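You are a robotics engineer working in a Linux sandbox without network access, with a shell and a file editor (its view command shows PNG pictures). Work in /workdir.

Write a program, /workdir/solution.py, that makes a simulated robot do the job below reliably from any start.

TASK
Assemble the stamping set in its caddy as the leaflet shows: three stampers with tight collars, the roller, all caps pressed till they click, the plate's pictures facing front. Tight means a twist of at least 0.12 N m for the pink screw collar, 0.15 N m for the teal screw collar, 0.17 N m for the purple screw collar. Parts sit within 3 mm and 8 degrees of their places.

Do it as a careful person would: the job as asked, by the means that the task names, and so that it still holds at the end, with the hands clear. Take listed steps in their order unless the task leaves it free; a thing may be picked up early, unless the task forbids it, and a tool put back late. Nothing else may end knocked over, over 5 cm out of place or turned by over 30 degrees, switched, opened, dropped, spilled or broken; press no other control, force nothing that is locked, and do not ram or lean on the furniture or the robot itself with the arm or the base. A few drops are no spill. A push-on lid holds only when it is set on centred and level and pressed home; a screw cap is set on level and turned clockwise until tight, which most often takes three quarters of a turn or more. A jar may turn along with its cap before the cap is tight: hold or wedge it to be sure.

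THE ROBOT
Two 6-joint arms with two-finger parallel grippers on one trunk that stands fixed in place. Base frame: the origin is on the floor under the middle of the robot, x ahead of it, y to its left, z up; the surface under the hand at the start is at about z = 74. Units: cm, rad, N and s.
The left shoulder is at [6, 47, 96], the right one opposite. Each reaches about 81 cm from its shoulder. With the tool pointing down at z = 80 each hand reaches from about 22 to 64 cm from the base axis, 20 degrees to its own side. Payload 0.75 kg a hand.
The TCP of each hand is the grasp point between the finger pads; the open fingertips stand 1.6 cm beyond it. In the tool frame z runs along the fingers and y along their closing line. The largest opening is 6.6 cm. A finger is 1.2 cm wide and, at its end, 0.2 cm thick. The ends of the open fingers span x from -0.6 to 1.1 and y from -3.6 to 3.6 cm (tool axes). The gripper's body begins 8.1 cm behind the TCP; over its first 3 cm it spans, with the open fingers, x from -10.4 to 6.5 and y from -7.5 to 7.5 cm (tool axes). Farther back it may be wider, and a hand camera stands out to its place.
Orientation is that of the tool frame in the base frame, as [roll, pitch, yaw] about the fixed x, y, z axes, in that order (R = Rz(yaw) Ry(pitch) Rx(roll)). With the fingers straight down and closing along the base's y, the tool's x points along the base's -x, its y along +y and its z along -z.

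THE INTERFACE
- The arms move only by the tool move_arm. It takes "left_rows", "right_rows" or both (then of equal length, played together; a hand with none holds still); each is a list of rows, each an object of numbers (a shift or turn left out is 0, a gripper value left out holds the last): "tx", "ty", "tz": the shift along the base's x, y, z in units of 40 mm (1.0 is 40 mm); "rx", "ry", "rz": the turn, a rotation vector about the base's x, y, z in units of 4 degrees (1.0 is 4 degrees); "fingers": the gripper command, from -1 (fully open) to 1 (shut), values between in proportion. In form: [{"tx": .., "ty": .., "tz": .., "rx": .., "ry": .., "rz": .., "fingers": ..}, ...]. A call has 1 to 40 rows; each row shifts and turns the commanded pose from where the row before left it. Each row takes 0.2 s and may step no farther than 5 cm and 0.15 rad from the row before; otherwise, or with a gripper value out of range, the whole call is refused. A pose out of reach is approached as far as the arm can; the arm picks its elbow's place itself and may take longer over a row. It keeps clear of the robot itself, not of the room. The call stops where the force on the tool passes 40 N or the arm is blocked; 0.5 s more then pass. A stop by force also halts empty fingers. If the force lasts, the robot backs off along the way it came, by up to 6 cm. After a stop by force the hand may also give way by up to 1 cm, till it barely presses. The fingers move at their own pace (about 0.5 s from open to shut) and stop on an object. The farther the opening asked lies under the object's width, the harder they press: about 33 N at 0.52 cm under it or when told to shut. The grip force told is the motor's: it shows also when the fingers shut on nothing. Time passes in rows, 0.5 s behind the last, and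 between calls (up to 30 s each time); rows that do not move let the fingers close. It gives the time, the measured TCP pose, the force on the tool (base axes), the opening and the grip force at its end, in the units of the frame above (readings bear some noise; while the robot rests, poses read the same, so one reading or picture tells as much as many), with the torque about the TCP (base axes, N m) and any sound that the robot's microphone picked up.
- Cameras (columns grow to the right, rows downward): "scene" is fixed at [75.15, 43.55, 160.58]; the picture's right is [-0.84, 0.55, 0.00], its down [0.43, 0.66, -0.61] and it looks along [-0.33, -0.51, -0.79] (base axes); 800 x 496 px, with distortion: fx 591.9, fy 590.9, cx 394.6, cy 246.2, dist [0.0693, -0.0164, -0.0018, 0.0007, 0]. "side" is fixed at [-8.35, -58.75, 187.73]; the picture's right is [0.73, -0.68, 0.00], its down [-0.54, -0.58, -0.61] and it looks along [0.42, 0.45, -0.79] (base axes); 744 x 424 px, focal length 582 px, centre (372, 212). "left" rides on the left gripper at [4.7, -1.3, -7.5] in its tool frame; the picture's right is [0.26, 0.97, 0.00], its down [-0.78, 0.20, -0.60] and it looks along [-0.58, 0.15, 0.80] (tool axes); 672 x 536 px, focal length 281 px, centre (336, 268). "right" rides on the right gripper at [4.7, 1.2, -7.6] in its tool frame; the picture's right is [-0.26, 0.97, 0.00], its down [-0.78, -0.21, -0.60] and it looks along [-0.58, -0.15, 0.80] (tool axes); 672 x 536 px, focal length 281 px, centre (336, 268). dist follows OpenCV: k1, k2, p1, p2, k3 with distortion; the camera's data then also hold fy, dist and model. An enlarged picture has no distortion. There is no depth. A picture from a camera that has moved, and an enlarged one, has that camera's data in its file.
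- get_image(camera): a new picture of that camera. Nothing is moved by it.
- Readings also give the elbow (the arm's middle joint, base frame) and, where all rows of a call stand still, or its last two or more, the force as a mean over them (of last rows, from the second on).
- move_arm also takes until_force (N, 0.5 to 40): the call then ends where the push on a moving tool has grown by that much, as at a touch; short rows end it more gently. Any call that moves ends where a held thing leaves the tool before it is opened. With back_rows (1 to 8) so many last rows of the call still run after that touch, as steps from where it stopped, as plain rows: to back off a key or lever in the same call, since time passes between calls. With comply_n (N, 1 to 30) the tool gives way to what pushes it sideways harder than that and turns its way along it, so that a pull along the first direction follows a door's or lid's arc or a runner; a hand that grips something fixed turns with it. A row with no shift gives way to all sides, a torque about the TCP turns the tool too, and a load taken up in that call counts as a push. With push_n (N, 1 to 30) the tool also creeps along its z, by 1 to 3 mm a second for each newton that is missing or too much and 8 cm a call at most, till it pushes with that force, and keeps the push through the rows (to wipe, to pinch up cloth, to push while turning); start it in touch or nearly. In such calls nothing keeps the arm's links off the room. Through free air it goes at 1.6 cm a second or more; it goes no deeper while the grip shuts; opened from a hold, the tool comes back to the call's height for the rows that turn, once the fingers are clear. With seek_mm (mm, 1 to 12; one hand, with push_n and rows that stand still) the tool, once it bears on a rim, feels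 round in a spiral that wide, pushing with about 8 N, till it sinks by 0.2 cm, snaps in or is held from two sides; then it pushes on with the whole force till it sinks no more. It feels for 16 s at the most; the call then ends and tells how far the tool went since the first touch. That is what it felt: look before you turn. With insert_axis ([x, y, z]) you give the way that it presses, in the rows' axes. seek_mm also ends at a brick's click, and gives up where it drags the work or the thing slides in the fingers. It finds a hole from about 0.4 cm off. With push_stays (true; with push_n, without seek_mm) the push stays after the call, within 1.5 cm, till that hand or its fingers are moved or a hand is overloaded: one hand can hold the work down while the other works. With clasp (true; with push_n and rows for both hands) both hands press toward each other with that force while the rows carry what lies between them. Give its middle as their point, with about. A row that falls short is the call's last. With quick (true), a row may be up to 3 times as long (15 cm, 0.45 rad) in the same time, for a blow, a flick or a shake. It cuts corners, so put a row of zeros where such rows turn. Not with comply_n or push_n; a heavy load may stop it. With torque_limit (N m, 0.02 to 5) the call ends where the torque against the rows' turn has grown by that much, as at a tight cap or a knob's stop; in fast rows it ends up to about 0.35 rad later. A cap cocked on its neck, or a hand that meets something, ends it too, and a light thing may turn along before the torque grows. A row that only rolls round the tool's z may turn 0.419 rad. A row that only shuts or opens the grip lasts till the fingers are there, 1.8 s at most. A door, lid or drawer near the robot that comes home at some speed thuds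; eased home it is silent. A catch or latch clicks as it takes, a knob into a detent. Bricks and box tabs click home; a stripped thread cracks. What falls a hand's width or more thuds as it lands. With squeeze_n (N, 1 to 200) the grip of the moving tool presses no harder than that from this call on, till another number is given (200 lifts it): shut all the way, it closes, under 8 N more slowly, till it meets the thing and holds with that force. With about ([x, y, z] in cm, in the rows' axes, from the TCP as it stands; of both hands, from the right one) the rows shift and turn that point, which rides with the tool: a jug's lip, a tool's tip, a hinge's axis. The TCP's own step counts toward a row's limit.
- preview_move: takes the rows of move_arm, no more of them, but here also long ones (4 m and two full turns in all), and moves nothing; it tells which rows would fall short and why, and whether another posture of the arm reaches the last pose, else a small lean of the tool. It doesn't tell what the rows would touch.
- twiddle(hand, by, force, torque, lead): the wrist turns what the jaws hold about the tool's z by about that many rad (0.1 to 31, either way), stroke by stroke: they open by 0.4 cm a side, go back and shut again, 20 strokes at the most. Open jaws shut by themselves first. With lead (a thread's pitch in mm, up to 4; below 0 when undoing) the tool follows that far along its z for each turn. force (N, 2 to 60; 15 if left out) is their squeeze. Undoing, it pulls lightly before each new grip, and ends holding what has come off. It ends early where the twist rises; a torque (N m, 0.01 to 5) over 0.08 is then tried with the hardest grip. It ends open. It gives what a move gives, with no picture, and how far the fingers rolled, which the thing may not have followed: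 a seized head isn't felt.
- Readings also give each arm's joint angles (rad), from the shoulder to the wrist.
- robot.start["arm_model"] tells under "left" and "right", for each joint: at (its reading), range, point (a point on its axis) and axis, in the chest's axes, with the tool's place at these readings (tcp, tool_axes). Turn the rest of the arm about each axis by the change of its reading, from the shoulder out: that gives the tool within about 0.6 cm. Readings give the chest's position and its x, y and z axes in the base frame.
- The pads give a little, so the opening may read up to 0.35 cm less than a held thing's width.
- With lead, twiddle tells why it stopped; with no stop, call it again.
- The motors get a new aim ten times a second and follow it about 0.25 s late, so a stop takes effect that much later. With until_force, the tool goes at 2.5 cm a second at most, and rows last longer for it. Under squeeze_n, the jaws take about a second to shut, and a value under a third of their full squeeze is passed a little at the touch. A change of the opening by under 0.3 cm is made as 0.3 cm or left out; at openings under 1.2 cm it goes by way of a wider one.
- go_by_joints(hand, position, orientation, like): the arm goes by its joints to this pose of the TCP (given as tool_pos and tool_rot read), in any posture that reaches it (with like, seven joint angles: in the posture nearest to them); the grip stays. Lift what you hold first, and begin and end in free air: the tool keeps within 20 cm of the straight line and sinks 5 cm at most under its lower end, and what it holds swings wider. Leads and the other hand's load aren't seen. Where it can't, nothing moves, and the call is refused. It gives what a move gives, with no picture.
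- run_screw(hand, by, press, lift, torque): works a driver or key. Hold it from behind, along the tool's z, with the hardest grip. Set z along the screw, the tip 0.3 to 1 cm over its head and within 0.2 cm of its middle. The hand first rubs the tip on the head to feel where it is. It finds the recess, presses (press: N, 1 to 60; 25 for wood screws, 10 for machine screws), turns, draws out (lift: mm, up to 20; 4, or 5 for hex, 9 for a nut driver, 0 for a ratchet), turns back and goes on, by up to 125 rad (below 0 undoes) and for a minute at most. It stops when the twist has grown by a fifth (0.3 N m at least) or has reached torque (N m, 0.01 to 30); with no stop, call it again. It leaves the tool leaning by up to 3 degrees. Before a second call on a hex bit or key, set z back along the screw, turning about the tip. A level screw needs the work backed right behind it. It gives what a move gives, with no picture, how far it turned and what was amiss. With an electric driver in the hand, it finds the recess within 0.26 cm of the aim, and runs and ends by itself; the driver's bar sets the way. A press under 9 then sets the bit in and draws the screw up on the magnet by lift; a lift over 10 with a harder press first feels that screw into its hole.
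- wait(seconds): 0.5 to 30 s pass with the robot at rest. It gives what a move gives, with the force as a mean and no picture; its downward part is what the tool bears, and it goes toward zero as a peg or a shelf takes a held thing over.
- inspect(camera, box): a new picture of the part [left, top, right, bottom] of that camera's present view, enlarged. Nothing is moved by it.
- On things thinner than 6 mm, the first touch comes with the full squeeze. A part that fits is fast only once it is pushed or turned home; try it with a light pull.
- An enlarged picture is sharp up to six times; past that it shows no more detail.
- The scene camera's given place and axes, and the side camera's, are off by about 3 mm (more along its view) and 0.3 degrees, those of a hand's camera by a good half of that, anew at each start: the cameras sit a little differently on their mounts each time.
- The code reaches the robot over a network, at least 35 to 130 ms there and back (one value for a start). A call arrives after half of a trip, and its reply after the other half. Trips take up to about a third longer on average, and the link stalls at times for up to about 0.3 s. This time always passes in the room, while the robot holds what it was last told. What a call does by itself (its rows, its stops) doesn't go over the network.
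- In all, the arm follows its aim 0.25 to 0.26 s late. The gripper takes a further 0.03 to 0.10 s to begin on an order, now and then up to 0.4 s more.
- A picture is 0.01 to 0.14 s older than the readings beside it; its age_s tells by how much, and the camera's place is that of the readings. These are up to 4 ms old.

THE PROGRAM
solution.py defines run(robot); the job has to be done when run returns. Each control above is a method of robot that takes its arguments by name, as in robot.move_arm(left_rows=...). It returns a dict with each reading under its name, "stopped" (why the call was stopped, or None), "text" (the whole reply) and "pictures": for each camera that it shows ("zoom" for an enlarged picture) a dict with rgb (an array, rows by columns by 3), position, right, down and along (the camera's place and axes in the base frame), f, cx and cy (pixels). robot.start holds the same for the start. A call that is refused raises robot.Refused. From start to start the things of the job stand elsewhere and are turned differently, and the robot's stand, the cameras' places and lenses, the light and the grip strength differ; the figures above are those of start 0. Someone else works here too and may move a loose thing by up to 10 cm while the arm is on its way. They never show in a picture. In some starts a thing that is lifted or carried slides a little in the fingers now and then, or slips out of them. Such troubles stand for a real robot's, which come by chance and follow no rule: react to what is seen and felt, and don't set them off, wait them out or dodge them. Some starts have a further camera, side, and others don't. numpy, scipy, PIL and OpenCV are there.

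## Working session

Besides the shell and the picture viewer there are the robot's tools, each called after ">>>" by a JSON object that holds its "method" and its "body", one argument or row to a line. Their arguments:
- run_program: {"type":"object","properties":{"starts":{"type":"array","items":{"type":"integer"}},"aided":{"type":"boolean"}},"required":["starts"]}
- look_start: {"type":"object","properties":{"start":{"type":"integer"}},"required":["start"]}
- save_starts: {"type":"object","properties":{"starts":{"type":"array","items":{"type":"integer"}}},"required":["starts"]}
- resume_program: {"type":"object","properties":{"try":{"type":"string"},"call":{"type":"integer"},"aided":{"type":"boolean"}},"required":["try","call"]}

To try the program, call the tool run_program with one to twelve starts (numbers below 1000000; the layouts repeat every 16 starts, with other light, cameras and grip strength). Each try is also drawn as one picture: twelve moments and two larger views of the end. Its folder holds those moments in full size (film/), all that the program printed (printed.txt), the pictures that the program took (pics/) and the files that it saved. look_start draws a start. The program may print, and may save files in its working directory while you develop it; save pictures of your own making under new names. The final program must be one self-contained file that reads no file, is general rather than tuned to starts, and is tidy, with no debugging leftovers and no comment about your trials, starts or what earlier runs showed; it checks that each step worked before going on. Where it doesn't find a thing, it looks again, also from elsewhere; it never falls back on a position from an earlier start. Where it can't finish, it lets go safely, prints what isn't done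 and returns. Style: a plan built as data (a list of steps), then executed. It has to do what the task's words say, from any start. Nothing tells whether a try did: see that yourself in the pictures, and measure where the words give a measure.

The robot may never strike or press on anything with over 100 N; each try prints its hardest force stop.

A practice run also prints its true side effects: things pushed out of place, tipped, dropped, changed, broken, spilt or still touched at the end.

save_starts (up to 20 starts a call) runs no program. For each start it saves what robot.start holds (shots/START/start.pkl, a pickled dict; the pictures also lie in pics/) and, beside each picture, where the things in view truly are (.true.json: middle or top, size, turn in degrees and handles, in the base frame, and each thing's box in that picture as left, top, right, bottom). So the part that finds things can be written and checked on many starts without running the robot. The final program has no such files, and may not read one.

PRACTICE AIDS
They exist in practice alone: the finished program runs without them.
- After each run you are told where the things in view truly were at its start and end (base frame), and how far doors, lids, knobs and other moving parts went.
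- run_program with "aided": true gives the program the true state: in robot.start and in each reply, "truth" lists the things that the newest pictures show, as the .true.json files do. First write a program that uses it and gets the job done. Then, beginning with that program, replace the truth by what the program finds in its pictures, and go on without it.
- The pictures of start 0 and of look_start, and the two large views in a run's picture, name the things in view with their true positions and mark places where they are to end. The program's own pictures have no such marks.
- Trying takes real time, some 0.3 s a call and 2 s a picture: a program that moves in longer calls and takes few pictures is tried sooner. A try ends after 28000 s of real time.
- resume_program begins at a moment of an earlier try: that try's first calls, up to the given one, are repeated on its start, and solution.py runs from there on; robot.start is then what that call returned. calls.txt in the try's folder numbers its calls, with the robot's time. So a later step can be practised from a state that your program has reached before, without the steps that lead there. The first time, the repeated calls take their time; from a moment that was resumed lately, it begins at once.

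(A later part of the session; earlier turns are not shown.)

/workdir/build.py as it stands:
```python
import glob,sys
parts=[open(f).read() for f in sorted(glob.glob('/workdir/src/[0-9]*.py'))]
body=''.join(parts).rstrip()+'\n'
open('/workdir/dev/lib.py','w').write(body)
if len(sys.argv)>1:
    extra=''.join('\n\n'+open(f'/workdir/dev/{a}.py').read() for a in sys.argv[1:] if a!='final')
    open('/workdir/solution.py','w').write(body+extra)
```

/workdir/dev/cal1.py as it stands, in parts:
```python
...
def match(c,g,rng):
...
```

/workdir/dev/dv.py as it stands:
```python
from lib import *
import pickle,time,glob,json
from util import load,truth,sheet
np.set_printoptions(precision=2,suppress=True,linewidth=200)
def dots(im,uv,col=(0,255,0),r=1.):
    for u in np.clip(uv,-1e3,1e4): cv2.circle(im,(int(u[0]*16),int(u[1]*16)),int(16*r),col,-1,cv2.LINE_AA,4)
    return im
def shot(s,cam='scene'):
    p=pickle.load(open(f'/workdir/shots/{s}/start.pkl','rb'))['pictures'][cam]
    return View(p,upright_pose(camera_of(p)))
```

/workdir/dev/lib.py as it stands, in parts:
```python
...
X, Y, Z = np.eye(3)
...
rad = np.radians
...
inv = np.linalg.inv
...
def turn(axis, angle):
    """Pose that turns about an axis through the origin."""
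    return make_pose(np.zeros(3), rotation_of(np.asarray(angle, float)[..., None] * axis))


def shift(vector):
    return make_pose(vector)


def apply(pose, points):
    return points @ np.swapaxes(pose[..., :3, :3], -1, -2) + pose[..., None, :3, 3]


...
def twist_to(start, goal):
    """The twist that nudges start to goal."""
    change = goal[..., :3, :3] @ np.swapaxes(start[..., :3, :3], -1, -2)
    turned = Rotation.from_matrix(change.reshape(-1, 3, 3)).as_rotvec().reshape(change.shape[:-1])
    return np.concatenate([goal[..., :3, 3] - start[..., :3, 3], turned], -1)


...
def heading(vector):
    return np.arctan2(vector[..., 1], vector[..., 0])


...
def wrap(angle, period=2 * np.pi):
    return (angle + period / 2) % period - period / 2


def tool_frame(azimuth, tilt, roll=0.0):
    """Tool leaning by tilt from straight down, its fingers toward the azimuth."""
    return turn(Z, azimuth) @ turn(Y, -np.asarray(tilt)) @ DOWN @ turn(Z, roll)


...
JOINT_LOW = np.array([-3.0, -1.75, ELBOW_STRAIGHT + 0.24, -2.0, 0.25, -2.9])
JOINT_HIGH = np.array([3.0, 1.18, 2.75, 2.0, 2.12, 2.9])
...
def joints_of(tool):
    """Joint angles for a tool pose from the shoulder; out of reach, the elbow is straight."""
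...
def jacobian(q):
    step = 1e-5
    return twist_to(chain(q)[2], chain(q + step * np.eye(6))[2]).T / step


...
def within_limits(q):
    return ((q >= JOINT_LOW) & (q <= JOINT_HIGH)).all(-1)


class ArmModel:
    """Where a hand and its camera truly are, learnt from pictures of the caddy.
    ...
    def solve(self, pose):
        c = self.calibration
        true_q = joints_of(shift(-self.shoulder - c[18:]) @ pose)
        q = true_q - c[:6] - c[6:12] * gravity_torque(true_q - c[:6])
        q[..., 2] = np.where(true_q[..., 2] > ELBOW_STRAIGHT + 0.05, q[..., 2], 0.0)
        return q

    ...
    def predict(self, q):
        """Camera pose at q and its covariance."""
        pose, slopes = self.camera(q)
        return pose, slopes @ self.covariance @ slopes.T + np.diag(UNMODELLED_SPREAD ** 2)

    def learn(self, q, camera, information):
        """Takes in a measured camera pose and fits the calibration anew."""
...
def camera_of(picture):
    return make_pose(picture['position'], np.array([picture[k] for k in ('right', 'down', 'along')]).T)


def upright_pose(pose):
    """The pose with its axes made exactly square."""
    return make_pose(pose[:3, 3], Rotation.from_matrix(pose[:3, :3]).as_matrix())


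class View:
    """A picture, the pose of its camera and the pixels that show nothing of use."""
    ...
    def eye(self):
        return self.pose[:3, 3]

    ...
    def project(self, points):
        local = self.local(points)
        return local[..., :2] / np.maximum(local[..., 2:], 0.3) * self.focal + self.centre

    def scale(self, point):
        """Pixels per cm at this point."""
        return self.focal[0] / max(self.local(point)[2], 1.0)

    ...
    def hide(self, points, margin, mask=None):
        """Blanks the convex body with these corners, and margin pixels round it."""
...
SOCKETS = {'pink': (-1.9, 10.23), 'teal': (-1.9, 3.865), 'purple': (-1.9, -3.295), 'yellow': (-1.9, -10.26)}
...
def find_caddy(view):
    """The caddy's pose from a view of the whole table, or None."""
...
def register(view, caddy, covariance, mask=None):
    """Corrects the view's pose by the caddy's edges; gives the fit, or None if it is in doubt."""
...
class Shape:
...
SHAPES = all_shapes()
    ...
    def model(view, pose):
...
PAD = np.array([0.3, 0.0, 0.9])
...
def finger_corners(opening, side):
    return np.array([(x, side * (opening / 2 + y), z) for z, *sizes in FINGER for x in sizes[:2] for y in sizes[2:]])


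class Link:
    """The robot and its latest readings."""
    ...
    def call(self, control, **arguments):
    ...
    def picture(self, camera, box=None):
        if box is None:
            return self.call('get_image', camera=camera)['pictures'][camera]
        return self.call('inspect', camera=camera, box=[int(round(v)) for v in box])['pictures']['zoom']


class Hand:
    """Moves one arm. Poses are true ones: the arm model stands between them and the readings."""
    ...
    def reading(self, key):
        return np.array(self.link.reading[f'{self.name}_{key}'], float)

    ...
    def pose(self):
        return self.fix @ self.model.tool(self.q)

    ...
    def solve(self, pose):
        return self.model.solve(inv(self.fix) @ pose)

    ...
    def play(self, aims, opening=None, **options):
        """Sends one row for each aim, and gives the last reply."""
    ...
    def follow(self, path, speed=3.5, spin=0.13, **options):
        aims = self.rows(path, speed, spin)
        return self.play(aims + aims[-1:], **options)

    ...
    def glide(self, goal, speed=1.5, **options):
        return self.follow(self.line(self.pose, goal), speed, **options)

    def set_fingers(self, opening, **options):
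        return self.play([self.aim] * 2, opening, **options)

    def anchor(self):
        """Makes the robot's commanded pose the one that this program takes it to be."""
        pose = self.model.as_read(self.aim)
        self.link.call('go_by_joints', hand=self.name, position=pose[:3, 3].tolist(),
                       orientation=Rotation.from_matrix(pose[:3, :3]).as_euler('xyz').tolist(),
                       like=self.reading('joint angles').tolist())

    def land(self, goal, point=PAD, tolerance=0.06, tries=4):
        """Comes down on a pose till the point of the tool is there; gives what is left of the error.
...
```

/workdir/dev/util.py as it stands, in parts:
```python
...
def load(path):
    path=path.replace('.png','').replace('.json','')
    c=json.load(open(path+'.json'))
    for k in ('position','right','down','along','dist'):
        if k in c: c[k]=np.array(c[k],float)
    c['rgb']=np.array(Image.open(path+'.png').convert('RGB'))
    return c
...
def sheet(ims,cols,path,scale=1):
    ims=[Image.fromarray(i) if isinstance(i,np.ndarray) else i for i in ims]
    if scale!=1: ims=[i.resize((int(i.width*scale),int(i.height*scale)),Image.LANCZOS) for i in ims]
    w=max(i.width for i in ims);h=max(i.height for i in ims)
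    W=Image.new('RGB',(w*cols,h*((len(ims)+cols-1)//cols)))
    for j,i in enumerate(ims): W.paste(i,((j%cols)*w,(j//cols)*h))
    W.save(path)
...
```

```bash
cd /workdir/dev; cat > rig.py <<'E'
import pickle, time
np.set_printoptions(precision=2, suppress=True, linewidth=200)
NAMES={'pink stamper barrel':'pink barrel','teal stamper barrel':'teal barrel','purple stamper barrel':'purple barrel','small jelly head':'pink jelly','medium jelly head':'teal jelly','large jelly head':'purple jelly','pink screw collar':'pink collar','teal screw collar':'teal collar','purple screw collar':'purple collar','pink dust cap':'pink cap','teal dust cap':'teal cap','purple dust cap':'purple cap','roller handle':'handle','refill roll':'roll','yellow end cap':'end cap','winter picture plate':'plate'}
LOG=open('log.txt','w')
def say(*a): print(*a,file=LOG,flush=True)
class Rig:
    def __init__(s,robot,state=None):
        s.link=Link(robot); s.pics=[]
        if state:
            s.hands,s.caddy=pickle.load(open(state,'rb'))
            for h in s.hands.values(): h.link=s.link
        else:
            s.hands={h:Hand(s.link,h) for h in('left','right')}
            p=robot.start['pictures']['scene']; c=find_caddy(View(p,upright_pose(camera_of(p))))
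            s.caddy=shift(np.r_[np.round((c[:2,3]-[53.5,-2])/5)*5+[53.5,-2],77.2])
            for h in s.hands.values(): h.anchor()
        s.n=0; call=s.link.call
        def counted(c,**k):
            s.n+=1; r=call(c,**k)
            t=[l for l in r.get('text','').split('\n') if not l.startswith(('left_','right_','time','chest','truth')) and 'joints allow' not in l]
            if r.get('stopped') or (t and c not in('get_image','inspect')): say('   #%d'%s.n,c,'stopped:',r.get('stopped'),'|',' / '.join(t)[:400],[k for k in r if not k.startswith(('left','right','chest')) and k not in('stopped','text','time','pictures','truth')])
            if 'truth' in r: s.tr.update({NAMES.get(t['name'],t['name']):t for t in r['truth']})
            return r
        s.tr={NAMES.get(t['name'],t['name']):t for t in robot.start.get('truth',[])}; s.link.call=counted
    def save(s,tag):
        for h in s.hands.values(): h.link=None
        pickle.dump((s.hands,s.caddy),open(f'state_{tag}.pkl','wb'))
        for h in s.hands.values(): h.link=s.link
        pickle.dump(s.pics,open('pics.pkl','wb')); say('SAVED',tag,'at call',s.n)
    def T(s,name,show=True):
        t=s.tr[name]
        if show: say('  truth',name,t['centre'],'yaw',t['yaw'],'tilt',t['tilt'],t['foot_top_z'])
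        return shift(np.array(t['centre'])-SHAPES[name].middle)@turn(Z,rad(t['yaw']))
    def look(s,h,tag=''):
        pic=s.link.picture(h.name); q=h.q; pose,cov=h.model.predict(q); v=View(pic,pose)
        tool=h.model.tool(q)
        for sg in(-1,1): v.hide(apply(tool,finger_corners(h.opening,sg)),6)
        f=register(v,s.caddy,cov)
        if f: h.model.learn(q,v.pose,f.information); h.fix=v.pose@inv(h.model.predict(q)[0])
        e=twist_to(pose,v.pose)
        say('look',h.name,tag,f and '%.2f %d'%(f.support,f.count),e[:3],np.degrees(e[3:]))
        s.keep(pic,v.pose,tag,h); return v
    def keep(s,pic,pose,tag,h=None):
        d={k:v for k,v in pic.items() if k!='rgb'}; d['png']=cv2.imencode('.png',pic['rgb'])[1]
        s.pics.append(dict(pic=d,pose=pose,tag=tag,tool=h and h.pose,opening=h and h.opening,truth=dict(s.tr),caddy=s.caddy))
    def zoom(s,p,tag,size=14,cam='scene'):
        if not hasattr(s,'cams'): s.cams={}
        if cam not in s.cams: s.cams[cam]=s.link.picture(cam)
        pic=s.cams[cam]; v=View(pic,upright_pose(camera_of(pic))); u=v.project(np.array(p,float)); r=max(size*v.scale(np.array(p))/2,42)
        pic=s.link.picture(cam,[u[0]-r*1.6,u[1]-r,u[0]+r*1.6,u[1]+r]); s.keep(pic,v.pose,tag)
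    def go(s,h,T,lift=0.12):
        h.fix=np.eye(4); q=h.solve(T); assert within_limits(q),q
        up=np.array([0,-lift,0,0,lift*.7,0]); h.follow([np.clip(h.aim+up,JOINT_LOW,JOINT_HIGH),np.clip(q+up,JOINT_LOW,JOINT_HIGH),q-h.lag])
    def az(s,h,p): return heading(np.array(p)-h.model.shoulder)
    def at(s,h,p,tilt,roll=0,daz=0): return shift(np.array(p,float))@tool_frame(s.az(h,p)+rad(daz),rad(tilt),rad(roll))@shift(-PAD)
    def park(s,h):
        sg=1 if h.name=='left' else -1; s.go(h,s.at(h,(24,sg*27,102),0),0.05)
    def calibrate(s,h):
        sg=1 if h.name=='left' else -1
        for d,t,r,daz in(((-9,8,15),15,0,0),((-6,6,10),25,-40*sg,10*sg),((-6,10,9),10,50*sg,0),((-2,2,10),35,0,-20*sg),((-8,16,10),0,-80*sg,0),((-10,0,10),20,40*sg,0)):
            T=s.at(h,s.caddy[:3,3]+np.array(d)*[1,sg,1],t,r,daz)
            if within_limits(h.solve(T)): s.go(h,T,0.05); s.look(h,'cal')
        say(h.name,'cal',np.degrees(h.model.calibration[:6]),h.model.calibration[12:15],h.model.calibration[18:])
    def st(s,h,tag=''):
        T=h.pose; say('  ',tag,'pad',apply(T,PAD[None])[0],'F',h.reading('contact_force'),'M',h.reading('moment'),'w %.2f'%h.opening,'g',h.reading('grip_force'),'q-aim',((h.q-h.aim)*1e3).round())
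E
cat > m1.py <<'E'
def run(robot):
    s=Rig(robot); L,R=s.hands['left'],s.hands['right']
    s.park(R); s.calibrate(L); s.park(L); s.calibrate(R); s.park(R); s.save('cal')
    # touch
    for tilt,p in((0,(46,12.5-1.2,74.8+2.4)),(30,(50.5,2,77.2))):
        p=np.array(p) if tilt else np.array([44.3,5,77.2])
        L.set_fingers(0); T=s.at(L,p+3*Z,tilt); s.go(L,T); s.look(L,'touch'); say('land',L.land(s.at(L,p+1.8*Z,tilt))); s.st(L)
        a=L.aim.copy(); J=jacobian(L.q); d=np.linalg.solve(J,np.r_[-Z,0,0,0])
        for k in list(np.arange(.3,2.5,.3))+[3,4,5,6]:
            L.play([a+d*k]*3); s.st(L,'%.1f'%k); J=jacobian(L.q); J[:3]/=100
            say('       tau',J.T@np.r_[L.reading('contact_force'),L.reading('moment')])
            if L.link.reading['stopped']: break
        s.look(L,'pressed'); L.follow([a-d]); s.st(L,'up'); L.anchor(); s.st(L,'anchored')
        L.follow([a+d*4],1.0,until_force=5); s.st(L,'until 5'); say('   aim before',(L.aim-a)/d)
        L.play([L.aim]*3); s.st(L,'still'); L.follow([L.aim-3*d]); s.st(L,'up3'); L.anchor(); s.st(L,'anchored')
    s.save('touch')
    # barrel
    L.set_fingers(6.6); B=s.T('purple barrel'); sock=s.caddy@shift(np.r_[SOCKETS['purple'],0])
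    az=s.az(L,sock[:3,3]); G=shift(4.3*Z)@tool_frame(az,rad(28))@shift(-PAD)
    k=min(range(6),key=lambda k:abs(wrap(heading(B[:3,0])+k*np.pi/3+az-s.az(L,B[:3,3])))); B=B@turn(Z,k*np.pi/3)
    s.go(L,B@G@shift(-6*Z)); s.look(L,'pre barrel'); L.glide(B@G@shift(-2*Z)); s.look(L,'near barrel'); say('land',L.land(B@G,tries=2))
    s.look(L,'at barrel'); L.set_fingers(0); s.st(L,'closed'); s.look(L,'closed'); B2=s.T('purple barrel'); H=inv(L.pose)@B2@turn(Z,k*np.pi/3)
    L.glide(shift(5*Z)@L.pose); s.st(L,'lifted'); s.look(L,'lifted'); s.T('purple barrel'); say('expect',apply(L.pose@H,2.6*Z[None]))
    s.go(L,shift(2*Z)@sock@inv(H)); s.look(L,'hover barrel'); s.T('purple barrel'); say('expect',apply(L.pose@H,2.6*Z[None]))
    say('land',L.land(shift(.4*Z)@sock@inv(H),H[:3,3])); s.look(L,'low barrel'); s.T('purple barrel'); say('expect',apply(L.pose@H,2.6*Z[None]))
    s.zoom(sock[:3,3]+2*Z,'barrel over socket'); s.zoom(sock[:3,3]+2*Z,'barrel over socket',cam='side')
    a=L.aim.copy(); d=np.linalg.solve(jacobian(L.q),np.r_[-Z,0,0,0])
    for k in (.6,1.2,1.8,2.4,3,3.6):
        L.play([a+d*k]*3); s.st(L,'%.1f'%k); say('      foot',(L.pose@H)[:3,3])
    s.look(L,'seated'); s.T('purple barrel')
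    L.follow([L.q-L.lag]); L.set_fingers(5.6); s.st(L,'open'); L.glide(L.pose@shift(-5*Z)); s.look(L,'after barrel'); s.T('purple barrel'); s.save('barrel')
E
cd ..; python build.py rig m1
```

```text
(no output)
```

>>> {"method": "run_program", "body": {
  "starts": [1],
  "aided": true
}}

```text
start 1: the program crashed; ended at 53 s after 29 calls; force stops 0; side effects: none; picture: runs/009_start1/film.png
truly, at the start (base frame, cm): pink stamper barrel middle [57.1, 6.2, 77.4], turned 66.0 degrees; small jelly head middle [42.3, 31.3, 74.9], turned -90.0 degrees; teal stamper barrel middle [57.4, 29.4, 77.4], turned -80.0 degrees; medium jelly head middle [34.9, 28.2, 76.0], turned 126.0 degrees; purple stamper barrel middle [32.3, 16.6, 77.4], turned -25.0 degrees; large jelly head middle [45.7, 22.1, 76.0], turned -113.0 degrees; roller handle middle [60.4, -21.8, 79.8], turned 87.0 degrees; refill roll middle [46.9, -31.3, 77.2], turned -90.0 degrees; winter picture plate middle [32.4, -11.5, 77.8], turned -90.0 degrees; pink screw collar middle [54.0, -21.0, 75.6], turned -90.0 degrees; pink dust cap middle [32.3, -29.5, 75.8], turned -90.0 degrees; teal screw collar middle [39.5, -29.5, 75.6], turned -90.0 degrees; teal dust cap middle [31.1, -0.9, 75.8], turned -142.0 degrees; purple screw collar middle [39.5, -21.2, 75.6], turned -90.0 degrees; purple dust cap middle [31.9, 8.2, 75.8], turned 38.0 degrees; yellow end cap middle [46.7, -21.2, 75.4], turned -90.0 degrees
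truly, at the end (base frame, cm): pink stamper barrel middle [57.1, 6.2, 77.4], turned 66.0 degrees; small jelly head middle [42.3, 31.3, 74.9], turned -90.0 degrees; teal stamper barrel middle [57.4, 29.4, 77.4], turned -80.0 degrees; medium jelly head middle [34.9, 28.2, 76.0], turned 126.0 degrees; purple stamper barrel middle [32.3, 16.6, 77.4], turned -25.0 degrees; large jelly head middle [45.7, 22.1, 76.0], turned -113.0 degrees; roller handle middle [60.4, -21.8, 79.8], turned 87.0 degrees; refill roll middle [46.9, -31.3, 77.2], turned -90.0 degrees; winter picture plate middle [32.4, -11.5, 77.8], turned -90.0 degrees; pink screw collar middle [54.0, -21.0, 75.6], turned -90.0 degrees; pink dust cap middle [32.3, -29.5, 75.8], turned -90.0 degrees; teal screw collar middle [39.5, -29.5, 75.6], turned -90.0 degrees; teal dust cap middle [31.1, -0.9, 75.8], turned -142.0 degrees; purple screw collar middle [39.5, -21.2, 75.6], turned -90.0 degrees; purple dust cap middle [31.9, 8.2, 75.8], turned 38.0 degrees; yellow end cap middle [46.7, -21.2, 75.4], turned -90.0 degrees
Traceback (most recent call last):
  File "solution.py", line 894, in run
    s.park(R); s.calibrate(L); s.park(L); s.calibrate(R); s.park(R); s.save('cal')
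                                                                     ~~~~~~^^^^^^^
  File "solution.py", line 851, in save
    pickle.dump((s.hands,s.caddy),open(f'state_{tag}.pkl','wb'))
    ~~~~~~~~~~~^^^^^^^^^^^^^^^^^^^^^^^^^^^^^^^^^^^^^^^^^^^^^^^^^
_pickle.PicklingError: Can't pickle <class '<run_path>.Hand'>: import of module '<run_path>' failed
```

```bash
cd /workdir; cat runs/009_start1/log.txt; python - <<'E'
import re
p='/workdir/dev/rig.py'; t=open(p).read()
t=t.replace("""            s.hands,s.caddy=pickle.load(open(state,'rb'))
            for h in s.hands.values(): h.link=s.link
""","""            hs,s.caddy=pickle.load(open(state,'rb')); s.hands={}
            for n,(a,b) in hs.items():
                h=s.hands[n]=Hand.__new__(Hand); h.__dict__.update(a); h.link=s.link; h.model=ArmModel.__new__(ArmModel); h.model.__dict__.update(b)
""")
t=t.replace("""        for h in s.hands.values(): h.link=None
        pickle.dump((s.hands,s.caddy),open(f'state_{tag}.pkl','wb'))
        for h in s.hands.values(): h.link=s.link
""","""        pickle.dump(({n:({k:v for k,v in h.__dict__.items() if k not in('link','model')},h.model.__dict__) for n,h in s.hands.items()},s.caddy),open(f'state_{tag}.pkl','wb'))
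""")
open(p,'w').write(t)
E
python build.py rig m1
```

```text
look left cal 0.93 272 [ 0.44 -0.42  0.46] [ 1.7   0.46 -1.55]
look left cal 0.98 228 [-0.09  0.38 -0.1 ] [-0.55 -0.42 -0.49]
look left cal 0.91 257 [-0.04  0.08 -0.08] [-0.18 -0.13 -0.  ]
look left cal 0.90 198 [0.02 0.06 0.03] [ 0.06 -0.17  0.23]
look left cal 0.95 111 [-0.02  0.01 -0.05] [-0.13 -0.2  -0.04]
look left cal 0.95 199 [-0.    0.01 -0.03] [ 0.05 -0.04 -0.06]
left cal [ 0.09  0.27 -0.15  0.3   0.34  2.02] [-0.14 -0.04 -0.03] [ 0.08 -0.18  0.2 ]
look right cal 0.76 267 [0.72 0.65 1.01] [-1.47  0.96  2.56]
look right cal 0.97 221 [-0.31 -0.66 -0.35] [ 0.87 -0.73  0.92]
look right cal 0.95 261 [-0.08 -0.2  -0.36] [ 0.71 -0.32  0.4 ]
look right cal 0.93 202 [ 0.05 -0.07  0.05] [ 0.03 -0.36 -0.19]
look right cal 0.75 88 [-0.03 -0.14 -0.12] [-0.11 -0.02  0.02]
look right cal 0.95 209 [ 0.04  0.03 -0.01] [ 0.15 -0.03  0.08]
right cal [-0.13  0.56  0.05  0.81 -0.11 -4.  ] [-0.19 -0.05 -0.01] [ 0.03 -0.07  0.23]
```

>>> {"method": "run_program", "body": {
  "starts": [1],
  "aided": true
}}

```text
start 1: the program ran to its end; ended at 150 s after 109 calls; force stops 2, the hardest at 47 N; side effects: none; picture: runs/010_start1/film.png
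truly, at the start (base frame, cm): pink stamper barrel middle [57.1, 6.2, 77.4], turned 66.0 degrees; small jelly head middle [42.3, 31.3, 74.9], turned -90.0 degrees; teal stamper barrel middle [57.4, 29.4, 77.4], turned -80.0 degrees; medium jelly head middle [34.9, 28.2, 76.0], turned 126.0 degrees; purple stamper barrel middle [32.3, 16.6, 77.4], turned -25.0 degrees; large jelly head middle [45.7, 22.1, 76.0], turned -113.0 degrees; roller handle middle [60.4, -21.8, 79.8], turned 87.0 degrees; refill roll middle [46.9, -31.3, 77.2], turned -90.0 degrees; winter picture plate middle [32.4, -11.5, 77.8], turned -90.0 degrees; pink screw collar middle [54.0, -21.0, 75.6], turned -90.0 degrees; pink dust cap middle [32.3, -29.5, 75.8], turned -90.0 degrees; teal screw collar middle [39.5, -29.5, 75.6], turned -90.0 degrees; teal dust cap middle [31.1, -0.9, 75.8], turned -142.0 degrees; purple screw collar middle [39.5, -21.2, 75.6], turned -90.0 degrees; purple dust cap middle [31.9, 8.2, 75.8], turned 38.0 degrees; yellow end cap middle [46.7, -21.2, 75.4], turned -90.0 degrees
truly, at the end (base frame, cm): pink stamper barrel middle [57.1, 6.2, 77.4], turned 65.0 degrees; small jelly head middle [42.3, 31.3, 74.9], turned -90.0 degrees; teal stamper barrel middle [57.4, 29.4, 77.4], turned -80.0 degrees; medium jelly head middle [34.9, 28.2, 76.0], turned 126.0 degrees; purple stamper barrel middle [45.8, -4.8, 78.4], turned 20.0 degrees; large jelly head middle [45.7, 22.1, 76.0], turned -113.0 degrees; roller handle middle [60.4, -21.8, 79.8], turned 87.0 degrees; refill roll middle [46.9, -31.3, 77.2], turned -90.0 degrees; winter picture plate middle [32.5, -11.5, 77.8], turned -90.0 degrees; pink screw collar middle [54.0, -21.0, 75.6], turned -90.0 degrees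; pink dust cap middle [32.3, -29.5, 75.8], turned -90.0 degrees; teal screw collar middle [39.5, -29.5, 75.6], turned -90.0 degrees; teal dust cap middle [31.1, -0.9, 75.8], turned -142.0 degrees; purple screw collar middle [39.5, -21.2, 75.6], turned -90.0 degrees; purple dust cap middle [31.9, 8.2, 75.8], turned 38.0 degrees; yellow end cap middle [46.7, -21.2, 75.4], turned -90.0 degrees
```

```bash
cd /workdir; tail -n +16 runs/010_start1/log.txt
```

```text
look left touch 0.98 54 [-0.    0.04 -0.01] [-0.    0.05  0.05]
land [-0.    0.04  0.12]
    pad [44.3   5.04 79.12] F [ 1.7 -1.9  3.9] M [0.11 0.21 0.02] w 0.00 g 24.1 q-aim [-0.  6.  3. -6.  2. -0.]
   0.3 pad [44.3   5.15 78.72] F [-1.1  1.2  3. ] M [0.14 0.23 0.01] w 0.00 g 24.5 q-aim [ 1.  7.  3. -6.  5.  1.]
       tau [ 0.01 -1.18 -0.14 -0.08  0.58 -0.01]
   0.6 pad [44.36  5.09 78.49] F [ 1.2 -0.3  2.3] M [0.14 0.22 0.  ] w 0.00 g 23.8 q-aim [ 1.  7.  2. -5.  3.  2.]
       tau [ 0.39 -1.23 -0.71  0.06  0.04 -0.  ]
   0.9 pad [44.32  5.12 78.22] F [ 1.9 -2.2  2.5] M [0.14 0.2  0.04] w 0.00 g 24.0 q-aim [ 1.  4.  6. -5.  1.  1.]
       tau [-0.   -1.68 -1.32 -0.08 -0.35 -0.04]
   1.2 pad [44.32  5.14 77.87] F [1.  0.3 3.1] M [ 0.11  0.21 -0.02] w 0.00 g 24.6 q-aim [ 2.  5.  5. -6.  1.  1.]
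       tau [ 0.52 -1.62 -0.8   0.1   0.13  0.02]
   1.5 pad [44.31  5.16 77.78] F [-3.3  2.4  7.6] M [ 0.17  0.2  -0.01] w 0.00 g 23.6 q-aim [ 2.  2.  5. -6.  5.  1.]
       tau [-0.48 -3.38 -0.76 -0.19  1.05  0.01]
   1.8 pad [44.32  5.16 77.77] F [-12.8  13.5  10.9] M [-0.08  0.02 -0.01] w 0.00 g 24.1 q-aim [ 2. -2.  3. -6. 11.  2.]
       tau [-0.22 -3.03  2.23 -0.13  3.66  0.01]
   2.1 pad [44.34  5.15 77.77] F [ 0.1 -0.3 16.6] M [0.31 0.35 0.  ] w 0.00 g 24.2 q-aim [ 2. -6.  1. -6. 17.  2.]
       tau [-0.07 -9.05 -4.39 -0.09  0.38 -0.  ]
   2.4 pad [44.35  5.14 77.76] F [-4.7  4.4 20.7] M [0.48 0.45 0.02] w 0.00 g 24.3 q-aim [  2. -12.   1.  -6.  19.   2.]
       tau [ -0.27 -10.03  -3.43  -0.13   1.9   -0.02]
   3.0 pad [44.38  5.11 77.78] F [-5.3  6.  25.2] M [0.58 0.53 0.  ] w 0.00 g 24.0 q-aim [  2. -20.  -3.  -6.  31.   3.]
       tau [  0.07 -12.21  -4.15   0.     2.33  -0.  ]
   #43 move_arm stopped: stopped in row 3 (left hand): the force on the tool passed its limit at 47 N (the readings are from after the stop); the commanded pose is now the measured one | stops so far: 1, the hardest at 47 N / stopped in row 3 (left hand): the force on the tool passed its limit at 47 N (the readings are from after the stop); the commanded pose is now the measured one ['stops so far', 'stopped in row 3 (left hand)']
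   4.0 pad [44.3   4.87 77.78] F [-5.1  6.7 23.6] M [ 0.44  0.44 -0.03] w 0.00 g 0.0 q-aim [-0.  6.  3. -5.  2.  0.]
       tau [  0.38 -11.42  -3.77   0.1    2.21   0.03]
look left pressed 0.95 43 [-0.08  0.07  0.03] [0.04 0.01 0.04]
   #45 move_arm stopped: None | stops so far: 1, the hardest at 47 N ['stops so far']
   up pad [43.93  5.5  78.77] F [-0.5  0.5 -4.5] M [-0.26 -0.15  0.01] w 0.00 g 0.1 q-aim [ 0. 34. -3. -3. 12. -6.]
   #46 go_by_joints stopped: None | stops so far: 1, the hardest at 47 N ['stops so far']
   anchored pad [43.99  5.52 78.56] F [ 11.5 -12.2  -2.7] M [0.16 0.24 0.04] w 0.00 g 0.1 q-aim [ 1. 32.  6. -3. -1. -1.]
   #47 move_arm stopped: stopped in row 4 (left hand): the force on the tool changed by as much as was asked; the commanded pose now lies on the row's line, as far along as the tool got | stops so far: 1, the hardest at 47 N / stopped in row 4 (left hand): the force on the tool changed by as much as was asked; the commanded pose now lies on the row's line, as far along as the tool got ['stops so far', 'stopped in row 4 (left hand)']
   until 5 pad [44.23  5.24 77.85] F [-3.5  3.1 -1.5] M [-0.16 -0.21 -0.04] w 0.00 g 0.1 q-aim [-0.  6.  3. -5.  2.  0.]
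   aim before [4748530.55       1.29       1.23     -98.35       1.06       0.65]
   #48 move_arm stopped: None | stops so far: 1, the hardest at 47 N ['stops so far']
   still pad [44.17  5.3  78.14] F [-9.2 10.1  0.9] M [-0.24 -0.11  0.  ] w 0.00 g 0.0 q-aim [-1.  6. -7. -4. 19. -1.]
   #49 move_arm stopped: None | stops so far: 1, the hardest at 47 N ['stops so far']
   up3 pad [43.86  5.67 79.44] F [ 0.9 -0.8 -5.7] M [-0.19 -0.09  0.02] w 0.00 g 0.1 q-aim [ 0. 37. -8. -6. 20. -0.]
   #50 go_by_joints stopped: None | stops so far: 1, the hardest at 47 N ['stops so far']
   anchored pad [43.87  5.63 79.13] F [ 12.8 -14.6  -2.8] M [ 0.12  0.24 -0.01] w 0.00 g 0.1 q-aim [-0. 36.  5. -5.  1. -0.]
   #51 move_arm stopped: None | stops so far: 1, the hardest at 47 N ['stops so far']
   #52 move_arm stopped: None | stops so far: 1, the hardest at 47 N ['stops so far']
look left touch 0.92 119 [-0.08  0.02  0.06] [-0.   -0.01 -0.1 ]
   #54 move_arm stopped: None | stops so far: 1, the hardest at 47 N ['stops so far']
   #55 move_arm stopped: None | stops so far: 1, the hardest at 47 N ['stops so far']
   #56 move_arm stopped: None | stops so far: 1, the hardest at 47 N ['stops so far']
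   #57 move_arm stopped: None | stops so far: 1, the hardest at 47 N ['stops so far']
land [-0.09 -0.14  0.12]
    pad [50.41  1.86 79.12] F [ 0.4 -1.4  2.8] M [0.25 0.15 0.01] w 0.00 g 0.0 q-aim [-2.  4. 12. -9. -3.  7.]
   #58 move_arm stopped: None | stops so far: 1, the hardest at 47 N ['stops so far']
   0.3 pad [50.46  1.94 78.71] F [-0.4  0.2  3.1] M [ 0.23  0.15 -0.03] w 0.00 g 0.1 q-aim [ -1.   6.  12. -11.  -4.  10.]
       tau [-0.12 -1.62 -0.73  0.05  0.03  0.05]
   #59 move_arm stopped: None | stops so far: 1, the hardest at 47 N ['stops so far']
   0.6 pad [50.4   2.02 78.31] F [-3.5  3.   2.5] M [ 0.2   0.15 -0.07] w 0.00 g 0.0 q-aim [-1.  7. 11. -9.  2.  9.]
       tau [-0.31 -0.56  0.8   0.02  0.79  0.08]
   #60 move_arm stopped: None | stops so far: 1, the hardest at 47 N ['stops so far']
   0.9 pad [50.42  2.02 78.06] F [-3.3  2.7  4.8] M [ 0.21  0.15 -0.03] w 0.00 g 0.0 q-aim [  0.   6.  12. -14.  -0.  14.]
       tau [-0.32 -2.05 -0.14  0.    0.5   0.05]
   #61 move_arm stopped: None | stops so far: 1, the hardest at 47 N ['stops so far']
   1.2 pad [50.45  2.   78.05] F [-5.6  5.4  6.8] M [0.27 0.2  0.  ] w 0.00 g 0.1 q-aim [  0.   2.  10. -14.   5.  14.]
       tau [-0.12 -2.63  0.34  0.02  0.99  0.02]
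   #62 move_arm stopped: None | stops so far: 1, the hardest at 47 N ['stops so far']
   1.5 pad [50.47  1.97 78.05] F [-10.1  10.2  11.7] M [ 0.33  0.24 -0.04] w 0.00 g 0.1 q-aim [  0.  -4.  11. -14.   7.  14.]
       tau [-0.06 -4.54  0.72  0.07  1.69  0.06]
   #63 move_arm stopped: None | stops so far: 1, the hardest at 47 N ['stops so far']
   1.8 pad [50.57  1.88 78.02] F [-6.7  6.1 13. ] M [ 0.36  0.33 -0.04] w 0.00 g 0.1 q-aim [ -0.  -7.   9. -11.   5.  11.]
       tau [-0.35 -6.19 -1.37 -0.02  0.71  0.04]
   #64 move_arm stopped: None | stops so far: 1, the hardest at 47 N ['stops so far']
   2.1 pad [50.61  1.85 78.02] F [-10.6   9.7  16. ] M [ 0.38  0.32 -0.02] w 0.00 g 0.1 q-aim [ -0. -12.  10. -11.   6.  11.]
       tau [-0.48 -7.18 -0.78 -0.03  1.3   0.04]
   #65 move_arm stopped: None | stops so far: 1, the hardest at 47 N ['stops so far']
   2.4 pad [50.66  1.8  78.03] F [-11.3  11.1  18.8] M [ 0.39  0.38 -0.02] w 0.00 g 0.0 q-aim [  0. -16.   8. -13.   9.  13.]
       tau [-0.18 -8.67 -1.29 -0.02  1.3   0.02]
   #66 move_arm stopped: None | stops so far: 1, the hardest at 47 N ['stops so far']
   3.0 pad [50.78  1.68 78.  ] F [-14.9  14.6  24.2] M [ 0.47  0.42 -0.01] w 0.00 g 0.1 q-aim [ -0. -24.   5. -10.  13.  11.]
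       tau [ -0.23 -11.18  -1.62  -0.01   1.63   0.02]
   #67 move_arm stopped: stopped in row 3 (left hand): the force on the tool passed its limit at 40 N (the readings are from after the stop); the commanded pose is now the measured one | stops so far: 2, the hardest at 47 N / stopped in row 3 (left hand): the force on the tool passed its limit at 40 N (the readings are from after the stop); the commanded pose is now the measured one ['stops so far', 'stopped in row 3 (left hand)']
   4.0 pad [50.84  1.6  78.04] F [ 5.6 -5.3 -2.1] M [0.08 0.04 0.03] w 0.00 g 0.1 q-aim [-2.  5. 11. -9. -2.  7.]
       tau [ 0.2   0.11 -1.59  0.03 -1.   -0.01]
look left pressed 0.81 99 [-0.06  0.03  0.07] [-0.06 -0.06 -0.03]
   #69 move_arm stopped: None | stops so far: 2, the hardest at 47 N ['stops so far']
   up pad [50.36  2.21 78.95] F [ 5.4 -4.7 -4.2] M [-0.27 -0.12  0.  ] w 0.00 g 0.0 q-aim [-0. 23. 13. -3. -9. -2.]
   #70 go_by_joints stopped: None | stops so far: 2, the hardest at 47 N ['stops so far']
   anchored pad [50.27  2.31 78.89] F [-2.9  3.1 -2.1] M [-0.14 -0.14 -0.04] w 0.00 g 0.0 q-aim [-0. 23. 13. -4. -0. -1.]
   #71 move_arm stopped: stopped in row 2 (left hand): the force on the tool changed by as much as was asked; the commanded pose now lies on the row's line, as far along as the tool got | stops so far: 2, the hardest at 47 N / stopped in row 2 (left hand): the force on the tool changed by as much as was asked; the commanded pose now lies on the row's line, as far along as the tool got ['stops so far', 'stopped in row 2 (left hand)']
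   until 5 pad [50.37  2.21 78.99] F [-2.9  2.6  1.1] M [-0.01 -0.13  0.  ] w 0.00 g 0.0 q-aim [-2.  5. 11. -9. -2.  7.]
   aim before [10909965.37        0.01       -0.87      -36.45       -0.82      -52.17]
   #72 move_arm stopped: None | stops so far: 2, the hardest at 47 N ['stops so far']
   still pad [50.42  2.2  79.08] F [-8.3  8.4  0. ] M [-0.15 -0.2  -0.01] w 0.00 g 0.0 q-aim [-1.  4.  8. -9.  1.  8.]
   #73 move_arm stopped: None | stops so far: 2, the hardest at 47 N ['stops so far']
   up3 pad [50.16  2.55 80.33] F [ 1.5 -0.5 -5.4] M [-0.26 -0.13  0.03] w 0.00 g 0.0 q-aim [-1. 33.  9. -4. -4.  4.]
   #74 go_by_joints stopped: None | stops so far: 2, the hardest at 47 N ['stops so far']
   anchored pad [50.2   2.52 80.38] F [10.1 -9.7 -3.9] M [0.17 0.19 0.04] w 0.00 g 0.1 q-aim [-1. 33.  8. -4. -5.  5.]
SAVED touch at call 74
   #75 move_arm stopped: None | stops so far: 2, the hardest at 47 N ['stops so far']
  truth purple barrel [32.3, 16.6, 77.4] yaw -25.0 tilt 0 [74.8, 80.0]
   #76 move_arm stopped: None | stops so far: 2, the hardest at 47 N ['stops so far']
look left pre barrel 0.87 234 [ 0.06 -0.01  0.03] [-0.16 -0.1  -0.15]
   #78 move_arm stopped: None | stops so far: 2, the hardest at 47 N ['stops so far']
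look left near barrel 0.83 229 [0.   0.04 0.01] [-0.04  0.02 -0.13]
   #80 move_arm stopped: None | stops so far: 2, the hardest at 47 N ['stops so far']
   #81 move_arm stopped: None | stops so far: 2, the hardest at 47 N ['stops so far']
land [ 0.21 -0.06  0.22]
look left at barrel 0.76 220 [-0.    0.01  0.01] [-0.11 -0.01 -0.13]
   #83 move_arm stopped: None | stops so far: 2, the hardest at 47 N ['stops so far']
   closed pad [32.65 16.51 79.35] F [ 2.1 -0.5  2.4] M [-0.03  0.17 -0.18] w 4.06 g 32.4 q-aim [2. 4. 3. 1. 3. 2.]
look left closed 0.77 144 [0.   0.   0.01] [-0.01 -0.03  0.05]
  truth purple barrel [32.6, 16.6, 77.4] yaw -25.0 tilt 0 [74.8, 80.0]
   #85 move_arm stopped: None | stops so far: 2, the hardest at 47 N ['stops so far']
   lifted pad [32.42 16.74 83.29] F [ 0.4  0.1 -7.6] M [-0.08 -0.19  0.19] w 4.06 g 32.5 q-aim [-1. 29. 10.  1. -3.  2.]
look left lifted 0.88 138 [ 0.01  0.   -0.02] [-0.01  0.02 -0.02]
  truth purple barrel [32.3, 16.8, 81.4] yaw -25.0 tilt 1 [78.7, 84.0]
expect [[32.32 16.85 81.33]]
   #87 move_arm stopped: None | stops so far: 2, the hardest at 47 N ['stops so far']
look left hover barrel 0.70 130 [-0.09  0.07  0.  ] [0.05 0.   0.06]
  truth purple barrel [46.3, -4.8, 81.0] yaw -1.0 tilt 1 [78.4, 83.7]
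expect [[46.16 -4.73 80.96]]
   #89 move_arm stopped: None | stops so far: 2, the hardest at 47 N ['stops so far']
   #90 move_arm stopped: None | stops so far: 2, the hardest at 47 N ['stops so far']
   #91 move_arm stopped: None | stops so far: 2, the hardest at 47 N ['stops so far']
land [ 0.02  0.   -0.01]
look left low barrel 0.76 125 [-0.09  0.09  0.02] [ 0.06 -0.02  0.04]
  truth purple barrel [46.7, -5.4, 80.3] yaw -1.0 tilt 0 [77.7, 82.9]
expect [[46.6  -5.27 80.19]]
   #97 move_arm stopped: None | stops so far: 2, the hardest at 47 N ['stops so far']
   0.6 pad [46.76 -5.28 81.59] F [ 1.  -1.4  3.1] M [0.19 0.17 0.02] w 4.06 g 33.1 q-aim [-4.  8.  6.  4. -1. -4.]
      foot [46.67 -5.22 77.05]
   #98 move_arm stopped: None | stops so far: 2, the hardest at 47 N ['stops so far']
   1.2 pad [46.84 -5.35 81.46] F [ 2.7 -2.6  8.8] M [0.4  0.09 0.08] w 4.06 g 33.0 q-aim [-3.  2.  3.  2.  2. -0.]
      foot [46.77 -5.31 76.92]
   #99 move_arm stopped: None | stops so far: 2, the hardest at 47 N ['stops so far']
   1.8 pad [46.92 -5.46 81.44] F [-1.6  1.3 10.8] M [0.45 0.12 0.04] w 4.06 g 32.3 q-aim [-2. -6.  2. -3.  2.  6.]
      foot [46.88 -5.45 76.9 ]
   #100 move_arm stopped: None | stops so far: 2, the hardest at 47 N ['stops so far']
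   2.4 pad [47.02 -5.58 81.48] F [-5.6  6.  14. ] M [0.41 0.14 0.02] w 4.06 g 32.9 q-aim [ -2. -13.  -4.  -4.   7.   6.]
      foot [47.   -5.6  76.94]
   #101 move_arm stopped: None | stops so far: 2, the hardest at 47 N ['stops so far']
   3.0 pad [47.19 -5.75 81.5 ] F [-3.8  3.6 17. ] M [ 0.36  0.17 -0.02] w 4.06 g 32.7 q-aim [ -1. -19.  -9.  -6.   6.   6.]
      foot [47.19 -5.82 76.96]
   #102 move_arm stopped: None | stops so far: 2, the hardest at 47 N ['stops so far']
   3.6 pad [47.35 -5.97 81.51] F [-3.1  4.4 19.6] M [0.33 0.19 0.  ] w 4.06 g 32.8 q-aim [ -1. -24. -15.  -5.   3.   6.]
      foot [47.39 -6.09 76.97]
look left seated 0.75 118 [-0.07  0.09  0.04] [ 0.06 -0.05 -0.02]
  truth purple barrel [47.3, -5.9, 79.7] yaw 0.0 tilt 4 [76.9, 82.5]
   #104 move_arm stopped: None | stops so far: 2, the hardest at 47 N ['stops so far']
   #105 move_arm stopped: None | stops so far: 2, the hardest at 47 N ['stops so far']
   open pad [47.45 -5.98 81.55] F [ 1.3 -1.7 -0.2] M [0.08 0.13 0.03] w 5.57 g 0.1 q-aim [-4.  9.  6.  5. -5. -3.]
   #106 move_arm stopped: None | stops so far: 2, the hardest at 47 N ['stops so far']
look left after barrel 0.80 152 [-0.08  0.09  0.01] [ 0.06 -0.06  0.05]
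  truth purple barrel [45.8, -4.8, 78.4] yaw 20.0 tilt 63 [74.6, 82.2]
SAVED barrel at call 107
```

```bash
cd /workdir/dev; cat >> dv.py <<'E'
def pics(run):
    P=pickle.load(open(glob.glob(f'/workdir/runs/{run:03d}_*/pics.pkl')[0],'rb'))
    for p in P: p['pic']['rgb']=cv2.imdecode(p['pic']['png'],1)
    return P
def tag(im,t):
    im=np.ascontiguousarray(im).copy(); cv2.putText(im,t,(4,14),0,.5,(255,255,0),1,cv2.LINE_AA); return im
E
python - <<'E'
from dv import *
P=pics(10)
sheet([tag(p['pic']['rgb'][40:400,120:560] if p['tool'] is not None else cv2.resize(p['pic']['rgb'],None,fx=.7,fy=.7,interpolation=cv2.INTER_AREA)[:,60:500],p['tag']) for p in P if p['tag'] in('pre barrel','near barrel','closed','lifted','hover barrel','low barrel','barrel over socket','seated')],3,'../tmp/a.png')
E
```

```text
(no output)
```

View /workdir/tmp/a.png

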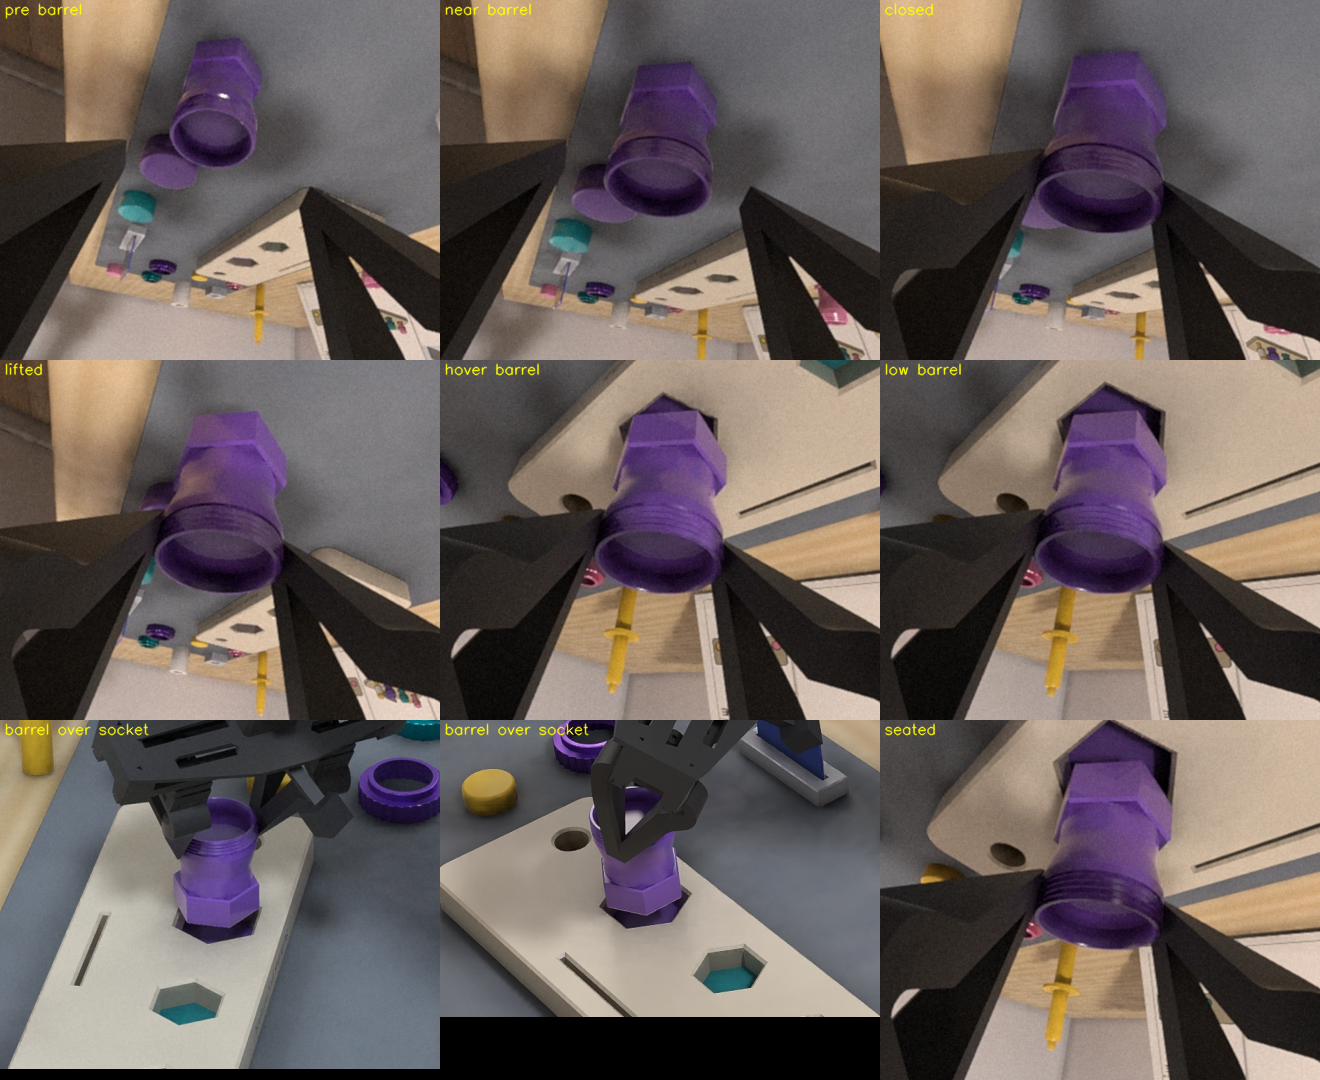

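```bash
cd /workdir/dev; python - <<'E'
from dv import *
import re
rows=[]
for l in open('../runs/010_start1/log.txt'):
    m=re.match(r'\s+([\d.]+) pad \[(.*?)\] F \[(.*?)\] M \[(.*?)\].*q-aim \[(.*?)\]',l)
    if m: rows.append([float(m[1])]+[np.array(m[i].split(),float) for i in (2,3,4,5)])
A=[];B=[];seg=-1;last=9
for k,p,F,M,dq in rows:
    if k<last: seg+=1
    last=k
    if k==4: continue
    tilt=(0,30,28)[seg]; sh=np.array([6,47,96.]); T=shift(p-sh)@tool_frame(heading(p-sh),rad(tilt))@shift(-PAD)
    q=joints_of(T); J=jacobian(q); J[:3]/=100; A.append(np.r_[seg,dq]); B.append(J.T@np.r_[F,M])
A=np.array(A);B=np.array(B)
for j in (1,2,4):
    D=np.c_[A[:,1+j]/1e3,np.eye(3)[A[:,0].astype(int)]]; print(j,np.linalg.lstsq(D,B[:,j],rcond=None)[0]); 
    for s in range(3): print('  ',A[A[:,0]==s,1+j],B[A[:,0]==s,j])
E
```

```text
1 [345.24  -4.25  -3.35  -4.43]
   [  7.   7.   4.   5.   2.  -2.  -6. -12. -20.] [ -1.19  -1.23  -1.68  -1.62  -3.38  -3.04  -9.06 -10.04 -12.22]
   [  6.   7.   6.   2.  -4.  -7. -12. -16. -24.] [ -1.62  -0.56  -2.05  -2.63  -4.54  -6.19  -7.18  -8.67 -11.18]
   [  8.   2.  -6. -13. -19. -24.] [ -2.03  -5.96  -6.47  -7.79 -10.26 -12.03]
2 [220.25  -2.06  -2.61  -3.06]
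   [ 3.  2.  6.  5.  5.  3.  1.  1. -3.] [-0.15 -0.7  -1.31 -0.8  -0.77  2.19 -4.38 -3.43 -4.15]
   [12. 11. 12. 10. 11.  9. 10.  8.  5.] [-0.73  0.8  -0.14  0.34  0.72 -1.37 -0.79 -1.31 -1.65]
   [  6.   3.   2.  -4.  -9. -15.] [-1.38 -3.96 -3.19 -2.88 -4.85 -5.85]
4 [84.13  0.23  0.64 -0.59]
   [ 5.  3.  1.  1.  5. 11. 17. 19. 31.] [ 0.58  0.05 -0.34  0.13  1.06  3.67  0.41  1.94  2.39]
   [-4.  2. -0.  5.  7.  5.  6.  9. 13.] [0.03 0.79 0.51 1.   1.72 0.76 1.38 1.41 1.82]
   [-1.  2.  2.  7.  6.  3.] [-0.34 -1.11 -0.23  0.54 -0.29 -0.51]
```

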